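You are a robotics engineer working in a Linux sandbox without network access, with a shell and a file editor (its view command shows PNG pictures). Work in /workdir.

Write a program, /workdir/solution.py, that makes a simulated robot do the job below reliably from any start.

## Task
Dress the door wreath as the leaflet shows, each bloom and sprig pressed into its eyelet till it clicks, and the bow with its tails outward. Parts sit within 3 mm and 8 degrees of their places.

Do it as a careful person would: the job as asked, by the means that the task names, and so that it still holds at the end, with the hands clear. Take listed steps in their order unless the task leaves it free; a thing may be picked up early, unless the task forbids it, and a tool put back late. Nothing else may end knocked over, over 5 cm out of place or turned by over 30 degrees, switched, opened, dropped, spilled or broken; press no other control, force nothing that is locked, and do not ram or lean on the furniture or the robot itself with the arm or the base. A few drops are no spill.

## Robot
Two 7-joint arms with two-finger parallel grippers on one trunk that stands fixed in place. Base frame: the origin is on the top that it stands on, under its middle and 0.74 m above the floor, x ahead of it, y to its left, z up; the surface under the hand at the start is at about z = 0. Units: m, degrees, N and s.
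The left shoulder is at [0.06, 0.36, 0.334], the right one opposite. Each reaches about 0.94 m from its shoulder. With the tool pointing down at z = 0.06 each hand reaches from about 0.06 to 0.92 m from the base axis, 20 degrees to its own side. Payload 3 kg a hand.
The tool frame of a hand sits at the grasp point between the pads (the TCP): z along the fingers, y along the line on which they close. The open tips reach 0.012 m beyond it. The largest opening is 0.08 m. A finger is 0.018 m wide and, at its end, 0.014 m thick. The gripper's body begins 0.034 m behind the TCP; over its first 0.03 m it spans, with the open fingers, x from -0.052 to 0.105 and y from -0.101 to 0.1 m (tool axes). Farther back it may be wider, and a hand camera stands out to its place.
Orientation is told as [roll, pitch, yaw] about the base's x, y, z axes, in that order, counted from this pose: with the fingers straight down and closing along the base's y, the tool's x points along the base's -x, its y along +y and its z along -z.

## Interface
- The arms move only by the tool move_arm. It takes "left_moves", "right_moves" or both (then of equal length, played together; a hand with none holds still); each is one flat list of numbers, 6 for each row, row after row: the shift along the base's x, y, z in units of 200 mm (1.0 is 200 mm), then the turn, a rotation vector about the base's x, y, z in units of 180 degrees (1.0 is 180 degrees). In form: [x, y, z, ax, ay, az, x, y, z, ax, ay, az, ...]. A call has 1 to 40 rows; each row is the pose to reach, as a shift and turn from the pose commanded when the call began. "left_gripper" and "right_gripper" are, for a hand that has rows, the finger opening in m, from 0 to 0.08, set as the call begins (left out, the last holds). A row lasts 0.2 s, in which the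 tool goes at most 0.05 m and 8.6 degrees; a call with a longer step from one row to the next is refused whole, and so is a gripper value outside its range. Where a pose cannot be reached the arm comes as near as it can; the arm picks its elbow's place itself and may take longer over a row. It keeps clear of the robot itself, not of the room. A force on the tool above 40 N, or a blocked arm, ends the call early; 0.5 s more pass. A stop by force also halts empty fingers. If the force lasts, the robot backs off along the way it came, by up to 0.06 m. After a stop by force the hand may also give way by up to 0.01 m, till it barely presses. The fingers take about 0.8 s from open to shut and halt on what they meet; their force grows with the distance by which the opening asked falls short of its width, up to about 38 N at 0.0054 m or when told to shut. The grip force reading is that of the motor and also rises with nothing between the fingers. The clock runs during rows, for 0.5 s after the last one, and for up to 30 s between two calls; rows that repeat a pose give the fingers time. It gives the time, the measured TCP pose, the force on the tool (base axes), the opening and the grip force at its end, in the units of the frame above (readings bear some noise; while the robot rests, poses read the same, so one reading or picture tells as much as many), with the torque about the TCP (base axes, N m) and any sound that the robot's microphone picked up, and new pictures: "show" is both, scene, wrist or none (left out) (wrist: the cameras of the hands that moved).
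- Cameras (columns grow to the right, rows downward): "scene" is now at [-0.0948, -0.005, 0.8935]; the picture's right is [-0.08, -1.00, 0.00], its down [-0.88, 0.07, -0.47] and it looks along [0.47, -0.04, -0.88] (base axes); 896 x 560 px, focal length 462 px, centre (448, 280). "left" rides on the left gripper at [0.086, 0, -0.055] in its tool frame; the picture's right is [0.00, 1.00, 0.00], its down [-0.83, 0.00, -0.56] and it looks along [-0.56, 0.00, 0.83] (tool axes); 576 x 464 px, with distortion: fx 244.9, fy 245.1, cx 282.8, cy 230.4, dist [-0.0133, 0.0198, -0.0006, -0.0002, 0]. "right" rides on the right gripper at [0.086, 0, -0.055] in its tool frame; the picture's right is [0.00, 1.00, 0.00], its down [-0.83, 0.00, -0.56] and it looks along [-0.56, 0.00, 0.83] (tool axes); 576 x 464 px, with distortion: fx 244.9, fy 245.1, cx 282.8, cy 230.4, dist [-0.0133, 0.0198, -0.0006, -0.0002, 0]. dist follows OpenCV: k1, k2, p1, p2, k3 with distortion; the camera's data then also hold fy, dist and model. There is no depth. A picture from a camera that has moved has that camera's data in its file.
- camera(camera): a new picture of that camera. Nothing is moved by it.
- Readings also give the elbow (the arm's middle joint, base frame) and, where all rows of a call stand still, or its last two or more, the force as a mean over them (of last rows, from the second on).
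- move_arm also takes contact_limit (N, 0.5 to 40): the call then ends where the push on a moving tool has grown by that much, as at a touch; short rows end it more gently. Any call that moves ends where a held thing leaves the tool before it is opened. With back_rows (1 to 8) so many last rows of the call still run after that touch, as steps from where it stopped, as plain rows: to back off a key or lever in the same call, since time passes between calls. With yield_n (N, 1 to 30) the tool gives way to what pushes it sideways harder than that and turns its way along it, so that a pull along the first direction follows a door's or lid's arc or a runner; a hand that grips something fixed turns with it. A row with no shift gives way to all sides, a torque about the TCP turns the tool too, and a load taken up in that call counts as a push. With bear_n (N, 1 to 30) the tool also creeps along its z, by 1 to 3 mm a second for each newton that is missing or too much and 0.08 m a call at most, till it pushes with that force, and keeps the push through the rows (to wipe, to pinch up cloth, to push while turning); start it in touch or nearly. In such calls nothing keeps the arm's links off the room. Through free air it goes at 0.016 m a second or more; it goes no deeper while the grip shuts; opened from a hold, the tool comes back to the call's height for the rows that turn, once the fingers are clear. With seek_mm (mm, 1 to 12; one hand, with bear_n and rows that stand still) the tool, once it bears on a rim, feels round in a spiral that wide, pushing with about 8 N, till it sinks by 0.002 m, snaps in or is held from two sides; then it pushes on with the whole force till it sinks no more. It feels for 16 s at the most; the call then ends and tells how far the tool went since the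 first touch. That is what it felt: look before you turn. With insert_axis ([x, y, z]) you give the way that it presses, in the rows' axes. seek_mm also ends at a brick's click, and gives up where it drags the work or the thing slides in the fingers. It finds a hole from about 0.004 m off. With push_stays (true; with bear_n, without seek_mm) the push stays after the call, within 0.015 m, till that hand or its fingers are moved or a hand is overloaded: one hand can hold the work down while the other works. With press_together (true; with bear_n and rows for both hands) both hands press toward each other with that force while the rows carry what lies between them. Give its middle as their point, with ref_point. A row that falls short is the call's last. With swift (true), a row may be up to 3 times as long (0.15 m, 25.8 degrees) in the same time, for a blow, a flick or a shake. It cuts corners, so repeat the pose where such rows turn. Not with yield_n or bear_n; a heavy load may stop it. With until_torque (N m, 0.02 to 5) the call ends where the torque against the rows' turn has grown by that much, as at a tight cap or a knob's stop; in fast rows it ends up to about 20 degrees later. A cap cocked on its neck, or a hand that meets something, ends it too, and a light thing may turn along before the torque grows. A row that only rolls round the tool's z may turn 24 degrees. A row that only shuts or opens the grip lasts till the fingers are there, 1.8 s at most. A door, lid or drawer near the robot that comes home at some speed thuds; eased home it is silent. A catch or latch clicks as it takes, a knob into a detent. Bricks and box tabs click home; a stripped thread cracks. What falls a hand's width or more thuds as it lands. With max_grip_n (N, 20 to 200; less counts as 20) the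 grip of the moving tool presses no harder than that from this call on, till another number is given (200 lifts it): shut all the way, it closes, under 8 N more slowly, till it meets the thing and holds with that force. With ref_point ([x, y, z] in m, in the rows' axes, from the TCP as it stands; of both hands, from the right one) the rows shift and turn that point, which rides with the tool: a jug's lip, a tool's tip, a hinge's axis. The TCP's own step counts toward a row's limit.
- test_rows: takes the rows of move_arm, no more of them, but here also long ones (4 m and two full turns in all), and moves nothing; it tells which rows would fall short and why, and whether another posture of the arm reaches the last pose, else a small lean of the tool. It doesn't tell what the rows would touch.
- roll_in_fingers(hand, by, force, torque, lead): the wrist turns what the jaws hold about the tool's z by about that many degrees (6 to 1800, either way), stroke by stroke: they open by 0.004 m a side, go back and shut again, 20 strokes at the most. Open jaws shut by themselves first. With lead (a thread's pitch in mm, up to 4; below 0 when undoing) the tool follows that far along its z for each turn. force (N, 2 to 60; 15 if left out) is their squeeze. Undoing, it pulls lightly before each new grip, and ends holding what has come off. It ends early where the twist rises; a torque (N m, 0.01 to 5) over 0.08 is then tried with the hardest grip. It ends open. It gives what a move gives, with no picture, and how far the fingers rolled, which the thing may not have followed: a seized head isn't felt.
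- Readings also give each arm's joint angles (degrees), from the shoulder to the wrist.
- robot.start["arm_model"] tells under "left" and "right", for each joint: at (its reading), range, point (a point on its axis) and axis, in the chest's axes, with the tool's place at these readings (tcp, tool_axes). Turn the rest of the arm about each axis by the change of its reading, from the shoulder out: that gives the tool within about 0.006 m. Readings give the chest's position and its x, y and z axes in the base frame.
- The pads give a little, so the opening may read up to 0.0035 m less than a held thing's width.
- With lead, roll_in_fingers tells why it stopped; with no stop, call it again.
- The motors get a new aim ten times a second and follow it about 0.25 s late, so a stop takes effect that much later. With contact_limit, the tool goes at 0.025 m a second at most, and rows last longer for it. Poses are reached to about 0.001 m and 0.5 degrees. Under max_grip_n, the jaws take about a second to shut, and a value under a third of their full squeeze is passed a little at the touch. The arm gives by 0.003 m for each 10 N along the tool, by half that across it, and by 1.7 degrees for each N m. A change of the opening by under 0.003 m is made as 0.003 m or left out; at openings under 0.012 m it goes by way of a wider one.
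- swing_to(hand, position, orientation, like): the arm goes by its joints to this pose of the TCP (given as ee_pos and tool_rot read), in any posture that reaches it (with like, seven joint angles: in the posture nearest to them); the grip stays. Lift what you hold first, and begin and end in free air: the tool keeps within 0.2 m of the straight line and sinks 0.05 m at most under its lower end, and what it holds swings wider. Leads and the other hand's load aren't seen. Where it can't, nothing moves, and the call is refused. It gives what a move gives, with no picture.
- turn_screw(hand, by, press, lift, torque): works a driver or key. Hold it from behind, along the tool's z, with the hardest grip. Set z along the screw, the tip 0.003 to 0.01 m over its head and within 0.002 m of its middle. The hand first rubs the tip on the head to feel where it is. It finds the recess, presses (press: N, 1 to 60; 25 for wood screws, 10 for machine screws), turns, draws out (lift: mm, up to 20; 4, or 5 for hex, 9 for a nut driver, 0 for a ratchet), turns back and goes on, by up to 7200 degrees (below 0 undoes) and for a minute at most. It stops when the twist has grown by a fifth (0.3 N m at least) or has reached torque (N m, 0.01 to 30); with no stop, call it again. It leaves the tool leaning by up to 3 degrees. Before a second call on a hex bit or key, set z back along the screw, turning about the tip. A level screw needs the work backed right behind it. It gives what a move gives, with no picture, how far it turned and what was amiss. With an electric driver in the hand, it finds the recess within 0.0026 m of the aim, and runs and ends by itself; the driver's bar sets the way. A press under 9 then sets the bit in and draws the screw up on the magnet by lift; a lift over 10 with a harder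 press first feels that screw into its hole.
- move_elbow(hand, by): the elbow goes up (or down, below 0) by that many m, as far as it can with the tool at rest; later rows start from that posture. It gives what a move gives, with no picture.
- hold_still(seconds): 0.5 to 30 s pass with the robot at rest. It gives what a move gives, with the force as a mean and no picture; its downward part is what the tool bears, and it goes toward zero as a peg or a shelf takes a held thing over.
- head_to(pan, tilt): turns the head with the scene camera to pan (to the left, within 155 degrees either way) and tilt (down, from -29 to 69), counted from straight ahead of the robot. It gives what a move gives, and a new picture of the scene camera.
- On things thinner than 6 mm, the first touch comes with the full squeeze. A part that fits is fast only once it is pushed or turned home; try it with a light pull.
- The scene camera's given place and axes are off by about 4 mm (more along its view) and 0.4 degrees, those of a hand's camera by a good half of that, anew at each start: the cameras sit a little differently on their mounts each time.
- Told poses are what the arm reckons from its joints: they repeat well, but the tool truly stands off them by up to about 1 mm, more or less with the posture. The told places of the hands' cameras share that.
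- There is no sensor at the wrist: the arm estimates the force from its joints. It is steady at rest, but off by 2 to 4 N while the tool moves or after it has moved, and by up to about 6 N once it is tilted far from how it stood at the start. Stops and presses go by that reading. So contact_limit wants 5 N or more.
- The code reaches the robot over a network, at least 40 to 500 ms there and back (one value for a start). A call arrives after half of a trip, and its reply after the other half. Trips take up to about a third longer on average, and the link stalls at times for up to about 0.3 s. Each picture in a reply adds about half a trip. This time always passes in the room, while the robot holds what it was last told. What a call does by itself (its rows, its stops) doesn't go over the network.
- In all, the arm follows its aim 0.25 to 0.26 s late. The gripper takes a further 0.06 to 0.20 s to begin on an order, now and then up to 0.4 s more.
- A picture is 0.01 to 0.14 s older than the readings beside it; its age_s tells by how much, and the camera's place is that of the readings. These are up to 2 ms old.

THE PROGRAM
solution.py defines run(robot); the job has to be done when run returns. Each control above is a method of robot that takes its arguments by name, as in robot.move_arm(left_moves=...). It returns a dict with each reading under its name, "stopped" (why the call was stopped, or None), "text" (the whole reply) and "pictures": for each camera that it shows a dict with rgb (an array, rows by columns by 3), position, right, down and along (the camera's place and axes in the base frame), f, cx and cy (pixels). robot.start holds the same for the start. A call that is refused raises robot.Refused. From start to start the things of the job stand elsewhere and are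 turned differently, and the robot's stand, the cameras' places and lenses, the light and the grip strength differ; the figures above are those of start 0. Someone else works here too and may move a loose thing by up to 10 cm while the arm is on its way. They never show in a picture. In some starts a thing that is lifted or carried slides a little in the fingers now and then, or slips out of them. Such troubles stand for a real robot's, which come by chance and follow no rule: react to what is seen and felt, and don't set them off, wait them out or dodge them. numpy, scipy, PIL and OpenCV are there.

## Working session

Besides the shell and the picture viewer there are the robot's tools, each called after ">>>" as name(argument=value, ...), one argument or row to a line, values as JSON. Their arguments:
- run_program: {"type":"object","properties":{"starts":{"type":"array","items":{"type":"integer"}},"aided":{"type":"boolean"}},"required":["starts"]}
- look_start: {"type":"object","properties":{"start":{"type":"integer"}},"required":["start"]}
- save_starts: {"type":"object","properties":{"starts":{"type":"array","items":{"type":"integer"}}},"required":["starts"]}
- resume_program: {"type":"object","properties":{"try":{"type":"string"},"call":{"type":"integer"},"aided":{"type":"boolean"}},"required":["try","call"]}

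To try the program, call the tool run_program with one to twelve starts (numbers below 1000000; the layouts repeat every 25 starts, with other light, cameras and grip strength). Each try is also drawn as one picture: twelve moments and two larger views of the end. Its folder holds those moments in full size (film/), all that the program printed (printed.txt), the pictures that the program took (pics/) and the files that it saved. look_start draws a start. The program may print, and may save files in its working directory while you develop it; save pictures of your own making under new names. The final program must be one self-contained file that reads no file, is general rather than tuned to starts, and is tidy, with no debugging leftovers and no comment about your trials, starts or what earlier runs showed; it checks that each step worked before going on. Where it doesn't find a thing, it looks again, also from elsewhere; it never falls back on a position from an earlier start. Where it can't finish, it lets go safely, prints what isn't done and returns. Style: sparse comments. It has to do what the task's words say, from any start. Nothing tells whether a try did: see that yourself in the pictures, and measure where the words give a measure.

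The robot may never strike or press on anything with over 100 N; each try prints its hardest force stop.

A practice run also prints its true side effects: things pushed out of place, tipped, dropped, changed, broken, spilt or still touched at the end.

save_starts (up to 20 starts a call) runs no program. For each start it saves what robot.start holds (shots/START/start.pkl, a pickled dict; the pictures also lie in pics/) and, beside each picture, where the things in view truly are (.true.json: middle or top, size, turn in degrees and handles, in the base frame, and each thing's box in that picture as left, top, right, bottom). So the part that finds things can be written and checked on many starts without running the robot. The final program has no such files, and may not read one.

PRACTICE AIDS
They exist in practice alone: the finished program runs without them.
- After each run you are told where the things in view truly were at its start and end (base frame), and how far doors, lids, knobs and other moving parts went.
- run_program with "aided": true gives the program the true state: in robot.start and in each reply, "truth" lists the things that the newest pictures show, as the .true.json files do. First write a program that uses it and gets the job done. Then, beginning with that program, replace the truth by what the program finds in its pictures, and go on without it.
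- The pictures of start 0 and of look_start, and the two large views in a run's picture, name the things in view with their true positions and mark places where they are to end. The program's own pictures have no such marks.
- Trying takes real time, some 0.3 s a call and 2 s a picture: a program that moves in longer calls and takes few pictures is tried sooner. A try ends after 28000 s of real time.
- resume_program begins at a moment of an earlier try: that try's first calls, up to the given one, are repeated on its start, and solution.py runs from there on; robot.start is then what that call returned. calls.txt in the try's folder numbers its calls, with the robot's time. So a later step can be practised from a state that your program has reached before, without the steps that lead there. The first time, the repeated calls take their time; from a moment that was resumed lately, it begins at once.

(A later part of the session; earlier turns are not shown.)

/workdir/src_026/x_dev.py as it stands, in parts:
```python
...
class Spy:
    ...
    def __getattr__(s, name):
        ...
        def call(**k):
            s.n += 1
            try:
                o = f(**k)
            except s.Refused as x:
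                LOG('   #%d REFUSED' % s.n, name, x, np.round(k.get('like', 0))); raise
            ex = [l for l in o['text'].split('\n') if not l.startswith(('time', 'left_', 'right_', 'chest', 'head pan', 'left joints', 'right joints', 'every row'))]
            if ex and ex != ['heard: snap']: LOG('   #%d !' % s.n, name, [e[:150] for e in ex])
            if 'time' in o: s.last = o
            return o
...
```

>>> run_program(
  starts=[30,43,26,32,33,35,37,39,40,41,42,45],
  aided=true,
)

```text
start 30: the program ran to its end; ended at 804 s after 512 calls; force stops 0; side effects: none; picture: runs/027_start30/film.png
truly, at the start (base frame, m): wreath ring middle [0.309, -0.23, 0.01], turned -92.0 degrees; leaf sprig middle [0.279, 0.127, 0.025], turned -88.0 degrees; wreath rose middle [0.206, -0.443, 0.027], turned -89.0 degrees; pompom flower middle [0.282, -0.585, 0.025], turned -89.0 degrees; wreath rose middle [0.212, -0.019, 0.027], turned -88.0 degrees; leaf sprig middle [0.416, -0.055, 0.013], turned 158.0 degrees; wreath rose middle [0.28, -0.513, 0.027], turned -89.0 degrees; pompom flower middle [0.061, 0.07, 0.019], turned -105.0 degrees; wreath rose middle [0.351, 0.13, 0.027], turned -88.0 degrees; leaf sprig middle [0.344, -0.637, 0.013], turned 174.0 degrees; wreath rose middle [0.207, 0.125, 0.027], turned -88.0 degrees; pompom flower middle [0.284, -0.017, 0.025], turned -88.0 degrees; leaf sprig middle [0.352, -0.512, 0.025], turned -89.0 degrees; wreath rose middle [0.282, 0.055, 0.027], turned -88.0 degrees; wreath rose middle [0.35, -0.44, 0.027], turned -89.0 degrees; wreath bow middle [0.416, 0.06, 0.021], turned -88.0 degrees
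truly, at the end (base frame, m): wreath ring middle [0.31, -0.235, 0.01], turned -90.0 degrees; leaf sprig middle [0.195, -0.297, 0.027], turned 0.0 degrees; wreath rose middle [0.412, -0.256, 0.029], turned 163.0 degrees; pompom flower middle [0.406, -0.297, 0.027], turned -120.0 degrees; wreath rose middle [0.302, -0.121, 0.029], turned -105.0 degrees; leaf sprig middle [0.344, -0.121, 0.027], turned -135.0 degrees; wreath rose middle [0.373, -0.323, 0.029], turned -72.0 degrees; pompom flower middle [0.261, -0.12, 0.027], turned -91.0 degrees; wreath rose middle [0.229, -0.146, 0.029], turned -67.0 degrees; leaf sprig middle [0.342, -0.35, 0.027], turned -141.0 degrees; wreath rose middle [0.413, -0.216, 0.029], turned -155.0 degrees; pompom flower middle [0.259, -0.35, 0.027], turned -118.0 degrees; wreath rose middle [0.375, -0.149, 0.029], turned -23.0 degrees; leaf sprig middle [0.196, -0.172, 0.027], turned 149.0 degrees; wreath rose middle [0.301, -0.349, 0.029], turned -12.0 degrees; pompom flower middle [0.406, -0.175, 0.027], turned 35.0 degrees

start 43: the program ran to its end; ended at 779 s after 452 calls; force stops 0; side effects: none; picture: runs/027_start43/film.png
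truly, at the start (base frame, m): wreath ring middle [0.33, 0.027, 0.01], turned -85.0 degrees; leaf sprig middle [0.329, 0.372, 0.025], turned -90.0 degrees; wreath rose middle [0.257, -0.178, 0.027], turned -90.0 degrees; pompom flower middle [0.329, -0.322, 0.025], turned -90.0 degrees; wreath rose middle [0.257, 0.228, 0.027], turned -90.0 degrees; leaf sprig middle [0.401, 0.3, 0.025], turned -90.0 degrees; wreath rose middle [0.329, -0.25, 0.027], turned -90.0 degrees; pompom flower middle [0.257, 0.3, 0.025], turned -90.0 degrees; wreath rose middle [0.401, 0.372, 0.027], turned -90.0 degrees; leaf sprig middle [0.329, -0.178, 0.025], turned -90.0 degrees; wreath rose middle [0.175, 0.325, 0.021], turned -134.0 degrees; pompom flower middle [0.329, 0.228, 0.025], turned -90.0 degrees; wreath rose middle [0.167, -0.273, 0.021], turned -88.0 degrees; leaf sprig middle [0.404, -0.37, 0.013], turned 165.0 degrees; wreath rose middle [0.329, 0.3, 0.027], turned -90.0 degrees; pompom flower middle [0.19, -0.199, 0.019], turned 27.0 degrees
truly, at the end (base frame, m): wreath ring middle [0.329, 0.025, 0.01], turned -84.0 degrees; leaf sprig middle [0.374, -0.085, 0.027], turned -67.0 degrees; wreath rose middle [0.429, 0.055, 0.029], turned 38.0 degrees; pompom flower middle [0.291, -0.095, 0.027], turned -75.0 degrees; wreath rose middle [0.402, -0.055, 0.029], turned -175.0 degrees; leaf sprig middle [0.35, 0.142, 0.027], turned -89.0 degrees; wreath rose middle [0.309, 0.137, 0.029], turned -66.0 degrees; pompom flower middle [0.267, 0.134, 0.027], turned 174.0 degrees; wreath rose middle [0.239, 0.104, 0.029], turned -136.0 degrees; leaf sprig middle [0.222, -0.049, 0.027], turned -104.0 degrees; wreath rose middle [0.433, 0.016, 0.029], turned 18.0 degrees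; pompom flower middle [0.418, 0.095, 0.027], turned -105.0 degrees; wreath rose middle [0.332, -0.089, 0.029], turned -140.0 degrees; leaf sprig middle [0.209, 0.076, 0.027], turned 64.0 degrees; wreath rose middle [0.384, 0.118, 0.029], turned -88.0 degrees; pompom flower middle [0.431, -0.025, 0.027], turned -42.0 degrees

start 26: the program ran to its end; ended at 731 s after 425 calls; force stops 0; side effects: none; picture: runs/027_start26/film.png
truly, at the start (base frame, m): wreath ring middle [0.353, -0.165, 0.01], turned -90.0 degrees; leaf sprig middle [0.334, 0.182, 0.025], turned -86.0 degrees; wreath rose middle [0.257, -0.378, 0.027], turned -90.0 degrees; pompom flower middle [0.329, -0.522, 0.025], turned -90.0 degrees; wreath rose middle [0.271, 0.034, 0.027], turned -86.0 degrees; leaf sprig middle [0.41, 0.114, 0.025], turned -86.0 degrees; wreath rose middle [0.329, -0.45, 0.027], turned -90.0 degrees; pompom flower middle [0.18, 0.16, 0.019], turned 38.0 degrees; wreath rose middle [0.406, 0.186, 0.027], turned -86.0 degrees; leaf sprig middle [0.329, -0.378, 0.025], turned -90.0 degrees; wreath rose middle [0.135, 0.071, 0.021], turned -49.0 degrees; pompom flower middle [0.343, 0.038, 0.025], turned -86.0 degrees; wreath rose middle [0.257, -0.522, 0.027], turned -90.0 degrees; leaf sprig middle [0.436, -0.556, 0.024], turned 17.0 degrees; wreath rose middle [0.338, 0.11, 0.027], turned -86.0 degrees; wreath rose middle [0.401, -0.378, 0.027], turned -90.0 degrees
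truly, at the end (base frame, m): wreath ring middle [0.354, -0.167, 0.01], turned -90.0 degrees; leaf sprig middle [0.239, -0.105, 0.027], turned -28.0 degrees; wreath rose middle [0.273, -0.256, 0.029], turned -123.0 degrees; pompom flower middle [0.303, -0.053, 0.027], turned 19.0 degrees; wreath rose middle [0.345, -0.053, 0.029], turned -75.0 degrees; leaf sprig middle [0.24, -0.231, 0.027], turned -180.0 degrees; wreath rose middle [0.419, -0.254, 0.029], turned 8.0 degrees; pompom flower middle [0.451, -0.227, 0.027], turned -44.0 degrees; wreath rose middle [0.457, -0.186, 0.029], turned 11.0 degrees; leaf sprig middle [0.386, -0.053, 0.027], turned -19.0 degrees; wreath rose middle [0.272, -0.08, 0.029], turned -62.0 degrees; pompom flower middle [0.305, -0.283, 0.027], turned -88.0 degrees; wreath rose middle [0.417, -0.08, 0.029], turned 148.0 degrees; leaf sprig middle [0.388, -0.281, 0.027], turned 65.0 degrees; wreath rose middle [0.347, -0.281, 0.029], turned -145.0 degrees; pompom flower middle [0.45, -0.106, 0.027], turned -159.0 degrees

start 32: the program ran to its end; ended at 945 s after 480 calls; force stops 0; side effects: none; picture: runs/027_start32/film.png
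truly, at the start (base frame, m): wreath ring middle [0.362, -0.18, 0.01], turned -86.0 degrees; leaf sprig middle [0.336, 0.179, 0.025], turned -88.0 degrees; wreath rose middle [0.257, -0.378, 0.027], turned -90.0 degrees; pompom flower middle [0.329, -0.522, 0.025], turned -90.0 degrees; wreath rose middle [0.27, 0.032, 0.027], turned -88.0 degrees; leaf sprig middle [0.411, 0.11, 0.025], turned -88.0 degrees; wreath rose middle [0.329, -0.45, 0.027], turned -90.0 degrees; pompom flower middle [0.148, 0.075, 0.019], turned 64.0 degrees; wreath rose middle [0.408, 0.182, 0.027], turned -88.0 degrees; leaf sprig middle [0.329, -0.378, 0.025], turned -90.0 degrees; wreath rose middle [0.147, 0.141, 0.021], turned 90.0 degrees; pompom flower middle [0.342, 0.035, 0.025], turned -88.0 degrees; wreath rose middle [0.257, -0.522, 0.027], turned -90.0 degrees; leaf sprig middle [0.401, -0.45, 0.025], turned -90.0 degrees; wreath rose middle [0.339, 0.107, 0.027], turned -88.0 degrees; wreath rose middle [0.401, -0.378, 0.027], turned -90.0 degrees
truly, at the end (base frame, m): wreath ring middle [0.362, -0.187, 0.01], turned -87.0 degrees; leaf sprig middle [0.401, -0.3, 0.027], turned -104.0 degrees; wreath rose middle [0.464, -0.163, 0.029], turned 17.0 degrees; pompom flower middle [0.307, -0.075, 0.027], turned -37.0 degrees; wreath rose middle [0.349, -0.074, 0.029], turned 14.0 degrees; leaf sprig middle [0.245, -0.13, 0.027], turned 162.0 degrees; wreath rose middle [0.359, -0.302, 0.029], turned -11.0 degrees; pompom flower middle [0.461, -0.243, 0.027], turned 113.0 degrees; wreath rose middle [0.277, -0.103, 0.029], turned -27.0 degrees; leaf sprig middle [0.39, -0.072, 0.027], turned -90.0 degrees; wreath rose middle [0.466, -0.202, 0.029], turned 24.0 degrees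; pompom flower middle [0.318, -0.305, 0.027], turned -155.0 degrees; wreath rose middle [0.431, -0.271, 0.029], turned 78.0 degrees; leaf sprig middle [0.251, -0.255, 0.027], turned 126.0 degrees; wreath rose middle [0.422, -0.098, 0.029], turned 177.0 degrees; pompom flower middle [0.456, -0.122, 0.027], turned -123.0 degrees
Setback: the red rose is not where it was seen
Setback: the red rose is not where it was seen
Setback: the pink rose is not where it was seen

start 33: the program ran to its end; ended at 662 s after 422 calls; force stops 0; side effects: none; picture: runs/027_start33/film.png
truly, at the start (base frame, m): wreath ring middle [0.362, -0.172, 0.01], turned -90.0 degrees; leaf sprig middle [0.339, 0.187, 0.025], turned -89.0 degrees; wreath rose middle [0.257, -0.378, 0.027], turned -90.0 degrees; pompom flower middle [0.329, -0.522, 0.025], turned -90.0 degrees; wreath rose middle [0.269, 0.042, 0.027], turned -89.0 degrees; leaf sprig middle [0.412, 0.116, 0.025], turned -89.0 degrees; wreath rose middle [0.329, -0.45, 0.027], turned -90.0 degrees; pompom flower middle [0.17, 0.059, 0.019], turned -14.0 degrees; wreath rose middle [0.411, 0.188, 0.027], turned -89.0 degrees; leaf sprig middle [0.329, -0.378, 0.025], turned -90.0 degrees; wreath rose middle [0.092, 0.098, 0.021], turned 86.0 degrees; pompom flower middle [0.341, 0.043, 0.025], turned -89.0 degrees; wreath rose middle [0.257, -0.522, 0.027], turned -90.0 degrees; leaf sprig middle [0.401, -0.45, 0.025], turned -90.0 degrees; wreath rose middle [0.34, 0.115, 0.027], turned -89.0 degrees; wreath rose middle [0.401, -0.378, 0.027], turned -90.0 degrees
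truly, at the end (base frame, m): wreath ring middle [0.362, -0.172, 0.01], turned -90.0 degrees; leaf sprig middle [0.248, -0.109, 0.027], turned -151.0 degrees; wreath rose middle [0.465, -0.192, 0.029], turned 19.0 degrees; pompom flower middle [0.313, -0.057, 0.027], turned 64.0 degrees; wreath rose middle [0.427, -0.085, 0.029], turned -153.0 degrees; leaf sprig middle [0.396, -0.058, 0.027], turned 146.0 degrees; wreath rose middle [0.354, -0.286, 0.029], turned -72.0 degrees; pompom flower middle [0.459, -0.233, 0.027], turned -7.0 degrees; wreath rose middle [0.281, -0.084, 0.029], turned -130.0 degrees; leaf sprig middle [0.248, -0.235, 0.027], turned -164.0 degrees; wreath rose middle [0.465, -0.153, 0.029], turned -161.0 degrees; pompom flower middle [0.313, -0.287, 0.027], turned -156.0 degrees; wreath rose middle [0.427, -0.259, 0.029], turned 62.0 degrees; leaf sprig middle [0.396, -0.287, 0.027], turned -93.0 degrees; wreath rose middle [0.354, -0.058, 0.029], turned -136.0 degrees; pompom flower middle [0.459, -0.112, 0.027], turned -57.0 degrees

start 35: the program ran to its end; ended at 711 s after 453 calls; force stops 0; side effects: none; picture: runs/027_start35/film.png
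truly, at the start (base frame, m): wreath ring middle [0.313, -0.17, 0.01], turned -93.0 degrees; leaf sprig middle [0.329, 0.172, 0.025], turned -90.0 degrees; wreath rose middle [0.257, -0.378, 0.027], turned -90.0 degrees; pompom flower middle [0.329, -0.522, 0.025], turned -90.0 degrees; wreath rose middle [0.257, 0.028, 0.027], turned -90.0 degrees; leaf sprig middle [0.401, 0.1, 0.025], turned -90.0 degrees; wreath rose middle [0.329, -0.45, 0.027], turned -90.0 degrees; pompom flower middle [0.177, 0.054, 0.019], turned 63.0 degrees; wreath rose middle [0.401, 0.172, 0.027], turned -90.0 degrees; leaf sprig middle [0.329, -0.378, 0.025], turned -90.0 degrees; wreath rose middle [0.067, 0.149, 0.021], turned 136.0 degrees; pompom flower middle [0.329, 0.028, 0.025], turned -90.0 degrees; wreath rose middle [0.257, -0.522, 0.027], turned -90.0 degrees; leaf sprig middle [0.431, -0.569, 0.013], turned 17.0 degrees; wreath rose middle [0.329, 0.1, 0.027], turned -90.0 degrees; wreath rose middle [0.401, -0.378, 0.027], turned -90.0 degrees
truly, at the end (base frame, m): wreath ring middle [0.315, -0.173, 0.01], turned -93.0 degrees; leaf sprig middle [0.204, -0.105, 0.027], turned -34.0 degrees; wreath rose middle [0.419, -0.158, 0.029], turned -7.0 degrees; pompom flower middle [0.271, -0.056, 0.027], turned 14.0 degrees; wreath rose middle [0.383, -0.089, 0.029], turned -41.0 degrees; leaf sprig middle [0.198, -0.231, 0.027], turned 131.0 degrees; wreath rose middle [0.302, -0.287, 0.029], turned 163.0 degrees; pompom flower middle [0.414, -0.117, 0.027], turned 144.0 degrees; wreath rose middle [0.23, -0.258, 0.029], turned 0.0 degrees; leaf sprig middle [0.343, -0.289, 0.027], turned -146.0 degrees; wreath rose middle [0.417, -0.197, 0.029], turned 101.0 degrees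; pompom flower middle [0.26, -0.286, 0.027], turned 99.0 degrees; wreath rose middle [0.375, -0.263, 0.029], turned -68.0 degrees; leaf sprig middle [0.353, -0.06, 0.027], turned 163.0 degrees; wreath rose middle [0.312, -0.059, 0.029], turned -42.0 degrees; pompom flower middle [0.409, -0.238, 0.027], turned -135.0 degrees

start 37: the program ran to its end; ended at 682 s after 403 calls; force stops 0; side effects: none; picture: runs/027_start37/film.png
truly, at the start (base frame, m): wreath ring middle [0.354, 0.03, 0.01], turned -88.0 degrees; leaf sprig middle [0.342, 0.372, 0.025], turned -93.0 degrees; wreath rose middle [0.268, -0.179, 0.027], turned -92.0 degrees; pompom flower middle [0.334, -0.326, 0.025], turned -92.0 degrees; wreath rose middle [0.263, 0.232, 0.027], turned -93.0 degrees; leaf sprig middle [0.411, 0.296, 0.025], turned -93.0 degrees; wreath rose middle [0.337, -0.254, 0.027], turned -92.0 degrees; pompom flower middle [0.267, 0.304, 0.025], turned -93.0 degrees; wreath rose middle [0.414, 0.368, 0.027], turned -93.0 degrees; leaf sprig middle [0.34, -0.182, 0.025], turned -92.0 degrees; wreath rose middle [0.27, 0.376, 0.027], turned -93.0 degrees; pompom flower middle [0.335, 0.228, 0.025], turned -93.0 degrees; wreath rose middle [0.262, -0.323, 0.027], turned -92.0 degrees; leaf sprig middle [0.409, -0.257, 0.025], turned -92.0 degrees; wreath rose middle [0.339, 0.3, 0.027], turned -93.0 degrees; pompom flower middle [0.184, -0.228, 0.019], turned -63.0 degrees
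truly, at the end (base frame, m): wreath ring middle [0.354, 0.033, 0.01], turned -88.0 degrees; leaf sprig middle [0.242, -0.034, 0.027], turned -49.0 degrees; wreath rose middle [0.276, -0.058, 0.029], turned -74.0 degrees; pompom flower middle [0.449, 0.096, 0.027], turned -56.0 degrees; wreath rose middle [0.35, -0.082, 0.029], turned -51.0 degrees; leaf sprig middle [0.384, 0.148, 0.027], turned -128.0 degrees; wreath rose middle [0.421, -0.052, 0.029], turned 9.0 degrees; pompom flower middle [0.301, 0.146, 0.027], turned -4.0 degrees; wreath rose middle [0.27, 0.119, 0.029], turned -24.0 degrees; leaf sprig middle [0.239, 0.092, 0.027], turned 6.0 degrees; wreath rose middle [0.458, 0.016, 0.029], turned 172.0 degrees; pompom flower middle [0.453, -0.025, 0.027], turned -92.0 degrees; wreath rose middle [0.416, 0.121, 0.029], turned -117.0 degrees; leaf sprig middle [0.391, -0.081, 0.027], turned -30.0 degrees; wreath rose middle [0.343, 0.146, 0.029], turned -1.0 degrees; pompom flower middle [0.308, -0.084, 0.027], turned -107.0 degrees

start 39: the program ran to its end; ended at 951 s after 467 calls; force stops 0; side effects: none; picture: runs/027_start39/film.png
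truly, at the start (base frame, m): wreath ring middle [0.365, -0.085, 0.01], turned -92.0 degrees; leaf sprig middle [0.336, 0.323, 0.013], turned -18.0 degrees; wreath rose middle [0.268, -0.284, 0.027], turned -90.0 degrees; pompom flower middle [0.34, -0.428, 0.025], turned -90.0 degrees; wreath rose middle [0.257, 0.128, 0.027], turned -90.0 degrees; leaf sprig middle [0.401, 0.2, 0.025], turned -90.0 degrees; wreath rose middle [0.34, -0.356, 0.027], turned -90.0 degrees; pompom flower middle [0.257, 0.2, 0.025], turned -90.0 degrees; wreath rose middle [0.401, 0.272, 0.027], turned -90.0 degrees; leaf sprig middle [0.34, -0.284, 0.025], turned -90.0 degrees; wreath rose middle [0.11, 0.198, 0.021], turned -76.0 degrees; pompom flower middle [0.329, 0.128, 0.025], turned -90.0 degrees; wreath rose middle [0.268, -0.428, 0.027], turned -90.0 degrees; leaf sprig middle [0.412, -0.356, 0.025], turned -90.0 degrees; wreath rose middle [0.329, 0.2, 0.027], turned -90.0 degrees; pompom flower middle [0.176, -0.304, 0.019], turned 62.0 degrees
truly, at the end (base frame, m): wreath ring middle [0.369, -0.091, 0.01], turned -92.0 degrees; leaf sprig middle [0.406, 0.022, 0.027], turned 15.0 degrees; wreath rose middle [0.284, -0.177, 0.029], turned -131.0 degrees; pompom flower middle [0.323, 0.025, 0.027], turned -1.0 degrees; wreath rose middle [0.436, -0.007, 0.029], turned -121.0 degrees; leaf sprig middle [0.398, -0.207, 0.027], turned -57.0 degrees; wreath rose middle [0.43, -0.18, 0.029], turned 12.0 degrees; pompom flower middle [0.463, -0.155, 0.027], turned -114.0 degrees; wreath rose middle [0.472, -0.075, 0.029], turned -113.0 degrees; leaf sprig middle [0.253, -0.15, 0.027], turned -162.0 degrees; wreath rose middle [0.471, -0.114, 0.029], turned -128.0 degrees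; pompom flower middle [0.467, -0.034, 0.027], turned -125.0 degrees; wreath rose middle [0.364, 0.023, 0.029], turned 170.0 degrees; leaf sprig middle [0.257, -0.025, 0.027], turned -48.0 degrees; wreath rose middle [0.357, -0.205, 0.029], turned -167.0 degrees; pompom flower middle [0.315, -0.205, 0.027], turned 13.0 degrees

start 40: the program ran to its end; ended at 719 s after 429 calls; force stops 0; side effects: none; picture: runs/027_start40/film.png
truly, at the start (base frame, m): wreath ring middle [0.342, 0.112, 0.01], turned 90.0 degrees; leaf sprig middle [0.329, 0.472, 0.025], turned -90.0 degrees; wreath rose middle [0.266, -0.082, 0.027], turned -92.0 degrees; pompom flower middle [0.333, -0.229, 0.025], turned -92.0 degrees; wreath rose middle [0.257, 0.328, 0.027], turned -90.0 degrees; leaf sprig middle [0.401, 0.4, 0.025], turned -90.0 degrees; wreath rose middle [0.336, -0.157, 0.027], turned -92.0 degrees; wreath rose middle [0.401, 0.472, 0.027], turned -90.0 degrees; leaf sprig middle [0.338, -0.085, 0.025], turned -92.0 degrees; wreath rose middle [0.257, 0.472, 0.027], turned -90.0 degrees; pompom flower middle [0.329, 0.328, 0.025], turned -90.0 degrees; wreath rose middle [0.168, -0.191, 0.021], turned -106.0 degrees; leaf sprig middle [0.408, -0.159, 0.025], turned -92.0 degrees; wreath rose middle [0.329, 0.4, 0.027], turned -90.0 degrees; pompom flower middle [0.189, -0.106, 0.019], turned -178.0 degrees; wreath rose middle [0.41, -0.087, 0.027], turned -92.0 degrees
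truly, at the end (base frame, m): wreath ring middle [0.34, 0.113, 0.01], turned 89.0 degrees; leaf sprig middle [0.455, 0.174, 0.027], turned -12.0 degrees; wreath rose middle [0.422, 0.2, 0.029], turned -129.0 degrees; pompom flower middle [0.242, 0.054, 0.027], turned -29.0 degrees; wreath rose middle [0.274, 0.027, 0.029], turned -130.0 degrees; leaf sprig middle [0.305, -0.001, 0.027], turned -118.0 degrees; wreath rose middle [0.277, 0.201, 0.029], turned -62.0 degrees; pompom flower middle [0.391, 0.227, 0.027], turned -141.0 degrees; wreath rose middle [0.42, 0.023, 0.029], turned -81.0 degrees; leaf sprig middle [0.453, 0.049, 0.027], turned -87.0 degrees; wreath rose middle [0.237, 0.095, 0.029], turned -99.0 degrees; pompom flower middle [0.244, 0.175, 0.027], turned -65.0 degrees; wreath rose middle [0.346, -0.001, 0.029], turned 1.0 degrees; leaf sprig middle [0.308, 0.228, 0.027], turned -144.0 degrees; wreath rose middle [0.349, 0.227, 0.029], turned -152.0 degrees; pompom flower middle [0.388, -0.003, 0.027], turned -119.0 degrees

start 41: the program ran to its end; ended at 822 s after 446 calls; force stops 0; side effects: none; picture: runs/027_start41/film.png
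truly, at the start (base frame, m): wreath ring middle [0.366, -0.075, 0.01], turned -89.0 degrees; leaf sprig middle [0.331, 0.264, 0.025], turned -87.0 degrees; wreath rose middle [0.265, -0.274, 0.027], turned -93.0 degrees; pompom flower middle [0.329, -0.422, 0.025], turned -93.0 degrees; wreath rose middle [0.266, 0.117, 0.027], turned -87.0 degrees; leaf sprig middle [0.523, 0.278, 0.013], turned -60.0 degrees; wreath rose middle [0.333, -0.35, 0.027], turned -93.0 degrees; pompom flower middle [0.078, 0.163, 0.019], turned -62.0 degrees; wreath rose middle [0.403, 0.267, 0.027], turned -87.0 degrees; leaf sprig middle [0.337, -0.278, 0.025], turned -93.0 degrees; wreath rose middle [0.156, 0.228, 0.021], turned -113.0 degrees; pompom flower middle [0.338, 0.12, 0.025], turned -87.0 degrees; wreath rose middle [0.257, -0.418, 0.027], turned -93.0 degrees; leaf sprig middle [0.405, -0.354, 0.025], turned -93.0 degrees; wreath rose middle [0.334, 0.192, 0.027], turned -87.0 degrees; wreath rose middle [0.409, -0.282, 0.027], turned -93.0 degrees
truly, at the end (base frame, m): wreath ring middle [0.363, -0.079, 0.01], turned -90.0 degrees; leaf sprig middle [0.248, -0.017, 0.027], turned -46.0 degrees; wreath rose middle [0.282, -0.168, 0.029], turned -128.0 degrees; pompom flower middle [0.312, 0.035, 0.027], turned -67.0 degrees; wreath rose middle [0.426, 0.008, 0.029], turned -137.0 degrees; leaf sprig middle [0.249, -0.143, 0.027], turned -141.0 degrees; wreath rose middle [0.355, -0.193, 0.029], turned 2.0 degrees; pompom flower middle [0.46, -0.139, 0.027], turned -92.0 degrees; wreath rose middle [0.465, -0.059, 0.029], turned -106.0 degrees; leaf sprig middle [0.395, 0.035, 0.027], turned -127.0 degrees; wreath rose middle [0.281, 0.008, 0.029], turned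 -50.0 degrees; pompom flower middle [0.459, -0.018, 0.027], turned -170.0 degrees; wreath rose middle [0.353, 0.035, 0.029], turned 158.0 degrees; leaf sprig middle [0.397, -0.193, 0.027], turned -71.0 degrees; wreath rose middle [0.428, -0.166, 0.029], turned 4.0 degrees; pompom flower middle [0.314, -0.195, 0.027], turned -174.0 degrees

start 42: the program ran to its end; ended at 675 s after 430 calls; force stops 0; side effects: none; picture: runs/027_start42/film.png
truly, at the start (base frame, m): wreath ring middle [0.359, 0.027, 0.01], turned -86.0 degrees; leaf sprig middle [0.345, 0.474, 0.018], turned 71.0 degrees; wreath rose middle [0.257, -0.178, 0.027], turned -90.0 degrees; pompom flower middle [0.329, -0.322, 0.025], turned -90.0 degrees; wreath rose middle [0.272, 0.227, 0.027], turned -86.0 degrees; leaf sprig middle [0.411, 0.308, 0.025], turned -86.0 degrees; wreath rose middle [0.329, -0.25, 0.027], turned -90.0 degrees; pompom flower middle [0.267, 0.299, 0.025], turned -86.0 degrees; wreath rose middle [0.406, 0.38, 0.027], turned -86.0 degrees; leaf sprig middle [0.329, -0.178, 0.025], turned -90.0 degrees; wreath rose middle [0.166, 0.292, 0.021], turned -74.0 degrees; pompom flower middle [0.344, 0.231, 0.025], turned -86.0 degrees; wreath rose middle [0.173, -0.221, 0.021], turned 103.0 degrees; leaf sprig middle [0.401, -0.25, 0.025], turned -90.0 degrees; wreath rose middle [0.339, 0.303, 0.027], turned -86.0 degrees; pompom flower middle [0.257, -0.25, 0.025], turned -90.0 degrees
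truly, at the end (base frame, m): wreath ring middle [0.36, 0.027, 0.01], turned -86.0 degrees; leaf sprig middle [0.386, 0.143, 0.027], turned 116.0 degrees; wreath rose middle [0.284, -0.067, 0.029], turned 0.0 degrees; pompom flower middle [0.452, 0.093, 0.027], turned -123.0 degrees; wreath rose middle [0.429, -0.056, 0.029], turned -31.0 degrees; leaf sprig middle [0.25, -0.043, 0.027], turned 127.0 degrees; wreath rose middle [0.344, 0.14, 0.029], turned -113.0 degrees; pompom flower middle [0.46, -0.028, 0.027], turned -32.0 degrees; wreath rose middle [0.273, 0.11, 0.029], turned -87.0 degrees; leaf sprig middle [0.4, -0.085, 0.027], turned -94.0 degrees; wreath rose middle [0.461, 0.053, 0.029], turned -145.0 degrees; pompom flower middle [0.317, -0.091, 0.027], turned -101.0 degrees; wreath rose middle [0.359, -0.088, 0.029], turned -136.0 degrees; leaf sprig middle [0.242, 0.082, 0.027], turned -43.0 degrees; wreath rose middle [0.419, 0.117, 0.029], turned -89.0 degrees; pompom flower middle [0.303, 0.138, 0.027], turned -95.0 degrees

start 45: the program ran to its end; ended at 2572 s after 1491 calls; force stops 1, the hardest at 40 N; side effects: none; picture: runs/027_start45/film.png
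truly, at the start (base frame, m): wreath ring middle [0.371, 0.133, 0.01], turned -90.0 degrees; leaf sprig middle [0.321, 0.568, 0.018], turned 42.0 degrees; wreath rose middle [0.257, -0.078, 0.027], turned -90.0 degrees; pompom flower middle [0.329, -0.222, 0.025], turned -90.0 degrees; wreath rose middle [0.262, 0.323, 0.027], turned -89.0 degrees; leaf sprig middle [0.406, 0.396, 0.025], turned -89.0 degrees; wreath rose middle [0.329, -0.15, 0.027], turned -90.0 degrees; pompom flower middle [0.262, 0.395, 0.025], turned -89.0 degrees; wreath rose middle [0.405, 0.468, 0.027], turned -89.0 degrees; leaf sprig middle [0.329, -0.078, 0.025], turned -90.0 degrees; pompom flower middle [0.334, 0.324, 0.025], turned -89.0 degrees; wreath rose middle [0.257, -0.222, 0.027], turned -90.0 degrees; leaf sprig middle [0.401, -0.15, 0.025], turned -90.0 degrees; wreath rose middle [0.334, 0.396, 0.027], turned -89.0 degrees; pompom flower middle [0.183, -0.126, 0.019], turned -84.0 degrees; wreath rose middle [0.401, -0.078, 0.027], turned -90.0 degrees
truly, at the end (base frame, m): wreath ring middle [0.371, 0.133, 0.01], turned -91.0 degrees; leaf sprig middle [0.402, 0.019, 0.027], turned 70.0 degrees; wreath rose middle [0.361, 0.123, 0.021], turned 63.0 degrees; pompom flower middle [0.466, 0.071, 0.027], turned -79.0 degrees; wreath rose middle [0.364, 0.247, 0.029], turned -82.0 degrees; leaf sprig middle [0.406, 0.247, 0.027], turned -135.0 degrees; wreath rose middle [0.437, 0.219, 0.029], turned -138.0 degrees; pompom flower middle [0.323, 0.249, 0.027], turned -67.0 degrees; wreath rose middle [0.288, 0.046, 0.029], turned -169.0 degrees; leaf sprig middle [0.258, 0.198, 0.027], turned 4.0 degrees; wreath rose middle [0.474, 0.151, 0.029], turned -51.0 degrees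; pompom flower middle [0.468, 0.192, 0.027], turned -39.0 degrees; wreath rose middle [0.433, 0.045, 0.029], turned -61.0 degrees; leaf sprig middle [0.256, 0.072, 0.027], turned -9.0 degrees; wreath rose middle [0.361, 0.019, 0.029], turned -43.0 degrees; pompom flower middle [0.319, 0.019, 0.027], turned 35.0 degrees
Setback: the red rose does not go in
Setback: the red rose does not go in
Setback: the red rose does not go in
Setback: the red rose does not go in
Setback: the red rose does not go in
Setback: the red rose does not go in
Setback: the red rose does not go in
Setback: the red rose does not go in
Setback: the red rose does not go in
Not done: 1 x red rose
```

```bash
cd /workdir; ./S 27 4; X="REFUSED" ./K 27 45 100 420 | cut -c1-140 | grep -v "check_ring" | head -120
```

```text
== 027_start26 17 seated; seeks 2; downs 0; refused 3; END t 730.9 calls 425
== 027_start30 17 seated; seeks 2; downs 2; refused 9; END t 803.5 calls 512
== 027_start32 17 seated; seeks 2; downs 0; refused 4; END t 944.5 calls 480
#165 t341 fit_next: Setback the red rose is not where it was seen
#198 t407 fit_next: Setback the red rose is not where it was seen
#397 t777 fit_next: Setback the pink rose is not where it was seen
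== 027_start33 17 seated; seeks 0; downs 0; refused 4; END t 661.8 calls 422
== 027_start35 17 seated; seeks 2; downs 1; refused 1; END t 710.7 calls 453
== 027_start37 17 seated; seeks 1; downs 0; refused 0; END t 681.2 calls 403
== 027_start39 17 seated; seeks 3; downs 2; refused 2; END t 950.3 calls 467
== 027_start40 17 seated; seeks 5; downs 0; refused 1; END t 719.2 calls 429
== 027_start41 17 seated; seeks 2; downs 1; refused 3; END t 821.3 calls 446
== 027_start42 17 seated; seeks 1; downs 1; refused 0; END t 675.4 calls 430
== 027_start43 17 seated; seeks 2; downs 1; refused 2; END t 778.9 calls 452
== 027_start45 16 seated; seeks 1; downs 46; refused 6; END t 2572.1 calls 1491
#352 t619 fit_next: Setback the red rose does not go in
#465 t817 fit_next: Setback the red rose does not go in
#577 t1011 fit_next: Setback the red rose does not go in
#707 t1245 fit_next: Setback the red rose does not go in
 #100 ! move_arm ['stops so far: 1, the hardest at 40 N']
 #101 ! move_arm ['stops so far: 1, the hardest at 40 N']
 #102 ! move_arm ['stops so far: 1, the hardest at 40 N']
 #103 ! move_arm ['stops so far: 1, the hardest at 40 N']
#103 press seat 9 sprig ==========
#103 plan_grip right lean -10 slant 10 cost 2.0
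 #104 ! swing_to ['stops so far: 1, the hardest at 40 N']
 #105 ! swing_to ['stops so far: 1, the hardest at 40 N']
 #106 ! swing_to ['stops so far: 1, the hardest at 40 N']
 #107 ! swing_to ['stops so far: 1, the hardest at 40 N']
 #108 ! swing_to ['stops so far: 1, the hardest at 40 N']
 #109 ! swing_to ['stops so far: 1, the hardest at 40 N']
 #110 ! swing_to ['stops so far: 1, the hardest at 40 N']
 #111 ! move_arm ['stops so far: 1, the hardest at 40 N']
#111 measure sprig tilt 0 /0 err [-0.8 0.5 -0.5] at [405 396 31] fits [0.81] pic 33
#111 plan_grip right lean -10 slant 10 cost 1.9
 #112 ! swing_to ['stops so far: 1, the hardest at 40 N']
 #113 ! move_arm ['stops so far: 1, the hardest at 40 N']
#113 measure sprig tilt 0 /0 err [-0.8 0.5 -0.5] at [405 396 31] fits [0.81 0.81] pic 34
 #115 ! move_arm ['stops so far: 1, the hardest at 40 N']
#115 measure sprig tilt 0 /0 err [-0.8 0.4 -0.5] at [405 396 31] fits [0.81 0.81 0.81] pic 35
 #117 ! move_arm ['stops so far: 1, the hardest at 40 N']
 #118 ! move_arm ['stops so far: 1, the hardest at 40 N']
 #119 ! move_arm ['stops so far: 1, the hardest at 40 N']
 #120 ! move_arm ['stops so far: 1, the hardest at 40 N']
#120 feel tilt 0 /1 err [-1.1 -0.4 0.5] turn 0.5 fit 0.87 w 33.4 pic 36
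 #121 ! swing_to ['stops so far: 1, the hardest at 40 N']
 #123 ! move_arm ['stops so far: 1, the hardest at 40 N']
#123 feel tilt 0 /0 err [-0.8 0.4 0.8] turn 0.2 fit 0.87 w 33.4 pic 37
 #124 ! move_arm ['stops so far: 1, the hardest at 40 N']
#124 feel tilt 0 /0 err [-0.4 0.6 0.2] turn 0.1 fit 0.88 w 33.4 pic 38
 #125 ! move_arm ['stops so far: 1, the hardest at 40 N']
 #126 ! move_arm ['stops so far: 1, the hardest at 40 N']
 go {7} ok True off [0.1 0.2 1.7] F [1.3 -2.3 3.2] 
#126 enter True seat 10 depth 2.8 cost 2.1 slant 10
 #127 ! move_arm ['heard: snap', 'stops so far: 1, the hardest at 40 N']
 go {26} ok True off [0.2 0.6 7.3] F [-0.1 -4.7 15.8] snap
 #128 ! move_arm ['stops so far: 1, the hardest at 40 N']
 #129 ! move_arm ['stops so far: 1, the hardest at 40 N']
 #130 ! move_arm ['stops so far: 1, the hardest at 40 N']
 #131 ! move_arm ['stops so far: 1, the hardest at 40 N']
#131 press seat 10 sprig ==========
#131 plan_grip right lean -5 slant 5 cost 2.0
 #132 ! swing_to ['stops so far: 1, the hardest at 40 N']
 #133 ! move_arm ['stops so far: 1, the hardest at 40 N']
#133 measure sprig tilt 0 /0 err [-0.7 0. -0.5] at [400 -150 31] fits [0.81] pic 40
 #135 ! move_arm ['stops so far: 1, the hardest at 40 N']
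#135 measure sprig tilt 0 /0 err [-0.6 -0.1 -0.5] at [400 -150 31] fits [0.81 0.81] pic 41
 #137 ! move_arm ['stops so far: 1, the hardest at 40 N']
 #138 ! move_arm ['stops so far: 1, the hardest at 40 N']
 #139 ! move_arm ['stops so far: 1, the hardest at 40 N']
 #140 ! move_arm ['stops so far: 1, the hardest at 40 N']
#140 feel tilt 1 /1 err [-0.1 0. 0.8] turn 1.0 fit 0.87 w 33.4 pic 42
 #141 ! swing_to ['stops so far: 1, the hardest at 40 N']
 #143 ! move_arm ['stops so far: 1, the hardest at 40 N']
#143 feel tilt 0 /0 err [-0.3 -0.5 0.2] turn 0.1 fit 0.83 w 33.4 pic 43
 #144 ! move_arm ['stops so far: 1, the hardest at 40 N']
#144 feel tilt 0 /0 err [0.1 0.1 1.3] turn 0.1 fit 0.77 w 33.4 pic 44
 #145 ! move_arm ['stops so far: 1, the hardest at 40 N']
 #146 ! move_arm ['stops so far: 1, the hardest at 40 N']
 go {7} ok True off [-0.2 0.3 1.4] F [-0.2 -2.2 4.3] 
#146 enter True seat 1 depth 3.1 cost 1.9 slant 5
 #147 ! move_arm ['heard: snap', 'stops so far: 1, the hardest at 40 N']
 go {26} ok True off [0.1 -0.1 8. ] F [-2.6 -7.7 24.8] snap
 #148 ! move_arm ['stops so far: 1, the hardest at 40 N']
 #149 ! move_arm ['stops so far: 1, the hardest at 40 N']
 #150 ! move_arm ['stops so far: 1, the hardest at 40 N']
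 #151 ! move_arm ['stops so far: 1, the hardest at 40 N']
#151 press seat 1 sprig ==========
#151 plan_grip right lean -5 slant 5 cost 2.1
 #152 ! swing_to ['stops so far: 1, the hardest at 40 N']
 #153 ! move_arm ['stops so far: 1, the hardest at 40 N']
#153 measure sprig tilt 0 /0 err [-0.4 0.4 -0.5] at [328 -77 31] fits [0.81] pic 46
 #155 ! move_arm ['stops so far: 1, the hardest at 40 N']
#155 measure sprig tilt 0 /0 err [-0.3 0.3 -0.6] at [328 -77 30] fits [0.81 0.79] pic 47
 #157 ! move_arm ['stops so far: 1, the hardest at 40 N']
 #158 ! move_arm ['stops so far: 1, the hardest at 40 N']
 #159 ! move_arm ['stops so far: 1, the hardest at 40 N']
 #160 ! move_arm ['stops so far: 1, the hardest at 40 N']
#160 feel tilt 0 /0 err [-0.3 0.2 0.1] turn 0.2 fit 0.87 w 33.4 pic 48
 #161 ! swing_to ['stops so far: 1, the hardest at 40 N']
 #163 ! move_arm ['stops so far: 1, the hardest at 40 N']
#163 feel tilt 0 /1 err [-0.8 -0.2 -0.2] turn 0.1 fit 0.87 w 33.4 pic 49
 #164 ! move_arm ['stops so far: 1, the hardest at 40 N']
#164 feel tilt 0 /1 err [-0.3 0. 0.4] turn 0.2 fit 0.87 w 33.4 pic 50
 #165 ! move_arm ['stops so far: 1, the hardest at 40 N']
 #166 ! move_arm ['stops so far: 1, the hardest at 40 N']
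 go {7} ok True off [0.4 0.1 1.4] F [2. -2. 4.6] 
#166 enter True seat 2 depth 3.1 cost 2.1 slant 5
 #167 ! move_arm ['heard: snap', 'stops so far: 1, the hardest at 40 N']
 go {26} ok True off [0. 0.3 7.2] F [-2.1 -8.3 17.4] snap
 #168 ! move_arm ['stops so far: 1, the hardest at 40 N']
 #169 ! move_arm ['stops so far: 1, the hardest at 40 N']
 #170 ! move_arm ['stops so far: 1, the hardest at 40 N']
 #171 ! move_arm ['stops so far: 1, the hardest at 40 N']
#171 press seat 2 sprig ==========
 #172 ! swing_to ['stops so far: 1, the hardest at 40 N']
 #173 ! swing_to ['stops so far: 1, the hardest at 40 N']
 #174 ! swing_to ['stops so far: 1, the hardest at 40 N']
 #175 ! move_arm ['stops so far: 1, the hardest at 40 N']
#175 measure red rose tilt 34 /0 err [-0.8 -4.8 -2.3] at [137 444 22] fits [0.95] pic 52
#175 plan_grip left lean -5 slant 39 cost 9.2
 #176 ! swing_to ['stops so far: 1, the hardest at 40 N']
 #177 ! swing_to ['stops so far: 1, the hardest at 40 N']
 #178 ! swing_to ['stops so far: 1, the hardest at 40 N']
 #179 ! swing_to ['stops so far: 1, the hardest at 40 N']
 #180 ! swing_to ['stops so far: 1, the hardest at 40 N']
 #181 ! move_arm ['stops so far: 1, the hardest at 40 N']
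#181 measure red rose tilt 0 /0 err [0.5 0.9 -0.5] at [138 447 25] fits [0.93 0.89] pic 53
#181 plan_grip left lean 55 slant 55 cost 9.4
 #182 ! swing_to ['stops so far: 1, the hardest at 40 N']
 #183 ! swing_to ['stops so far: 1, the hardest at 40 N']
 #184 ! move_arm ['stops so far: 1, the hardest at 40 N']
#184 measure red rose tilt 0 /0 err [0.6 0.8 -0.6] at [138 447 24] fits [0.93 0.89 0.95] pic 54
 #186 ! move_arm ['stops so far: 1, the hardest at 40 N']
#186 measure red rose tilt 0 /0 err [0.7 0.7 -0.7] at [138 447 24] fits [0.93 0.89 0.95 0.95] pic 55
 #188 ! move_arm ['stops so far: 1, the hardest at 40 N']
 #189 ! move_arm ['stops so far: 1, the hardest at 40 N']
 #190 ! move_arm ['stops so far: 1, the hardest at 40 N']
 #191 ! move_arm ['stops so far: 1, the hardest at 40 N']
```

```bash
cd /workdir && sed -i "s/'every row'))\]/'every row', 'stops so far'))]/" src/x_dev.py && sed -i 's/grep -v "^  File/grep -v "\\[.stops so far\\|\\[.heard: snap., .stops so\\|^  File/' L && X="REFUSED" ./K 27 45 20 100 | cut -c1-160 | grep -v "check_ring" | head -50; echo ...; X="REFUSED" ./K 27 45 186 290 | cut -c1-140 | grep -v "check_ring" | head -50; grep -n "stopped\|40 N" runs/027_start45/dev.txt | head -5 | cut -c1-300
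```

```text
#21 calibrate x [-1.4 2. 1.5 -2.3 8.9 -1.7 -0.4 0.7 1.7 -7.2 -2.8 5.2 -0.4 1.6 7.1] px 0.38 n 84
#25 measure bow tilt 4 at [514 400 30] fits [0.9 0.94] pic 11
#25 plan_grip left lean -15 slant 11 cost 3.3
#31 measure bow tilt 5 at [515 400 31] fits [0.88 0.92 0.91] pic 12
#33 measure bow tilt 5 at [515 399 31] fits [0.88 0.91 0.92 0.9 ] pic 13
#38 feel tilt 5 turn 0.9 fit 0.80 w 70.1 pic 14
#45 feel tilt 0 turn 0.2 fit 0.79 w 70.1 pic 15
#46 feel tilt 0 turn 0.1 fit 0.80 w 70.1 pic 16
#47 feel tilt 0 turn 0.1 fit 0.78 w 70.1 pic 17
 go {7} ok False off [0. -0.5 4.5] F [-0.5 0.1 0.5] 
 #50 ! move_arm ['the left tool went since the first touch: [-0.0014, 0.0009, -0.0037]']
 go {'seek_mm': 4} ok True off [-1.3 1.3 -6.8] F [-1.8 -3.7 7.2] 
#50 enter True seat 0 depth 6.8 cost 3.6 slant 15
 go {26} ok False off [-0.3 -0.1 7.6] F [-1. 0.1 3.6] snap
#55 press seat 0 bow ==========
#60 measure sprig tilt 146 /150 err [0.8 0.1 -1.3] at [321 564 11] fits [0.89 0.88] pic 20
#60 plan_grip left lean 125 slant 23 cost 29.7
#63 measure sprig tilt 143 /150 err [0.6 0.5 -1.2] at [321 564 11] fits [0.88 0.87 0.84] pic 21
#65 measure sprig tilt 143 /150 err [0.5 0.5 -1.3] at [321 564 11] fits [0.88 0.87 0.84 0.71] pic 22
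#70 feel tilt 144 /150 err [0.9 -0.6 -0.2] turn 2.2 fit 0.68 w 33.8 pic 23
 go {6} ok True off [-0.3 -0.1 -0.1] F [0.4 1.2 0. ] 
#78 set_down at [319.7 581.9 29.4] tilt 70
#82 measure sprig tilt 54 /53 err [1.1 -0.4 -1.1] at [328 587 15] fits [0.82 0.76] pic 26
#82 plan_grip left lean -10 slant 44 cost 4.7
#84 measure sprig tilt 53 /53 err [0.5 -0.6 -0.8] at [327 587 16] fits [0.82 0.76 0.77] pic 27
#86 measure sprig tilt 52 /53 err [0.1 -0.7 -0.5] at [327 586 16] fits [0.81 0.75 0.79 0.81] pic 28
#91 feel tilt 52 /53 err [-1.2 -0.5 -0.6] turn 2.2 fit 0.82 w 34.0 pic 29
#95 feel tilt 0 /1 err [-0.1 -1.1 0.4] turn 0.5 fit 0.80 w 34.0 pic 30
#96 feel tilt 0 /1 err [-0.4 -1.4 0.4] turn 0.1 fit 0.83 w 34.0 pic 31
 go {7} ok True off [-0.2 -0.3 1.3] F [-0.9 2.3 4.7] 
#98 enter True seat 9 depth 3.2 cost 2.9 slant 10
 go {26} ok False off [-0.5 -0.2 7.3] F [-0.8 2.2 3.9] snap
...
#186 measure red rose tilt 0 /0 err [0.7 0.7 -0.7] at [138 447 24] fits [0.93 0.89 0.95 0.95] pic 55
#191 feel tilt 1 /0 err [0.5 0. -0.7] turn 0.3 fit 0.97 w 34.2 pic 56
#196 feel tilt 0 /0 err [-1.3 -1.3 0.3] turn 0.0 fit 0.97 w 34.2 pic 57
#197 feel tilt 0 /0 err [-1.1 -1.2 -0.6] turn 0.0 fit 0.97 w 34.2 pic 58
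 go {7} ok True off [-0.1 -0.2 0.9] F [-3.5 -0.6 4.3] 
#199 enter True seat 16 depth 3.6 cost 2.1 slant 55
 go {26} ok True off [-0.2 -0.2 6.5] F [-6.2 2.8 23. ] snap
#204 press seat 16 red rose ==========
#204 plan_grip left lean -10 slant 10 cost 1.9
#207 measure red rose tilt 0 /0 err [0.5 -1.2 -0.5] at [405 467 31] fits [0.95] pic 60
#209 measure red rose tilt 0 /0 err [0.6 -1.4 -0.5] at [405 467 31] fits [0.95 0.93] pic 61
#214 feel tilt 0 /0 err [1. -0.3 0.1] turn 0.2 fit 0.92 w 34.2 pic 62
#217 feel tilt 0 /0 err [-0.9 -0.9 -0.3] turn 0.2 fit 0.91 w 34.2 pic 63
#218 feel tilt 0 /0 err [-1.2 -0.4 -0. ] turn 0.1 fit 0.92 w 34.2 pic 64
 go {7} ok True off [0.1 -0.1 1.1] F [-0.4 2. 3.5] 
#220 enter True seat 3 depth 3.4 cost 1.8 slant 10
 go {26} ok False off [0. -0.1 6.7] F [-0.1 3.1 1.8] snap
#225 press seat 3 red rose ==========
#225 plan_grip right lean -10 slant 10 cost 1.7
#230 measure red rose tilt 0 /0 err [-0.7 0.3 -0.5] at [400 -77 31] fits [0.94] pic 66
#232 measure red rose tilt 0 at [400 -77 31] fits [0.94 0.93] pic 67
#237 feel tilt 0 turn 0.3 fit 0.91 w 34.2 pic 68
#240 feel tilt 0 turn 0.1 fit 0.90 w 34.2 pic 69
#241 feel tilt 0 /0 err [-0.1 -0.6 -0.2] turn 0.1 fit 0.91 w 34.2 pic 70
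 go {7} ok False off [-0. 0.1 2.6] F [0.1 -0.3 -0.4] 
#243 enter True seat 4 depth 1.9 cost 1.5 slant 10
 go {26} ok True off [0.4 0.6 6.7] F [-2.2 -4.4 10.7] snap
#248 press seat 4 red rose ==========
#248 plan_grip right lean -10 slant 10 cost 1.8
#250 measure red rose tilt 0 /0 err [0. -0.7 -0.5] at [257 -78 31] fits [0.95] pic 72
#252 measure red rose tilt 0 /0 err [0. -0.7 -0.5] at [257 -78 31] fits [0.95 0.93] pic 73
#257 feel tilt 0 /1 err [0.4 -0.1 -0.4] turn 0.2 fit 0.92 w 34.2 pic 74
 go {6} ok False off [0.2 0.1 1.9] F [1.2 -0.1 1.7] 
#264 set_down at [360.2 -337.9 24.9] tilt 0
#271 measure red rose tilt 0 /0 err [-0.8 -0.7 -0.6] at [360 -338 24] fits [0.93 0.93] pic 77
#271 plan_grip left lean -10 slant 10 cost 1.2
#273 measure red rose tilt 0 /0 err [-0.8 -0.6 -0.7] at [360 -338 24] fits [0.93 0.93 0.93] pic 78
#275 measure red rose tilt 0 /0 err [-0.8 -0.5 -0.8] at [360 -338 24] fits [0.94 0.93 0.93 0.91] pic 79
#280 feel tilt 0 /0 err [0.1 -0.1 -0.1] turn 0.1 fit 0.92 w 34.7 pic 80
 go {6} ok True off [0.3 -0.1 1.8] F [-1. 0.7 3. ] 
#288 set_down at [300.2 -338.1 24.8] tilt 0
16:   #49 ! move_arm ["stopped in row 3 (left hand): the force on the tool changed by as much as was asked; the commanded pose now lies on the row's line, as far along as th"]
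21:   #51 ! move_arm ['heard: snap', "stopped in row 5 (left hand): the force on the tool changed by as much as was asked; the commanded pose now lies on the row's line, as far along as th"]
43:   #99 ! move_arm ['heard: snap', 'stops so far: 1, the hardest at 40 N', 'stopped in row 5 (left hand): the force on the tool passed its limit at 40 N (the readings are from after the stop); the commanded pose is now the mea']
45:   #100 ! move_arm ['stops so far: 1, the hardest at 40 N']
46:   #101 ! move_arm ['stops so far: 1, the hardest at 40 N']
```

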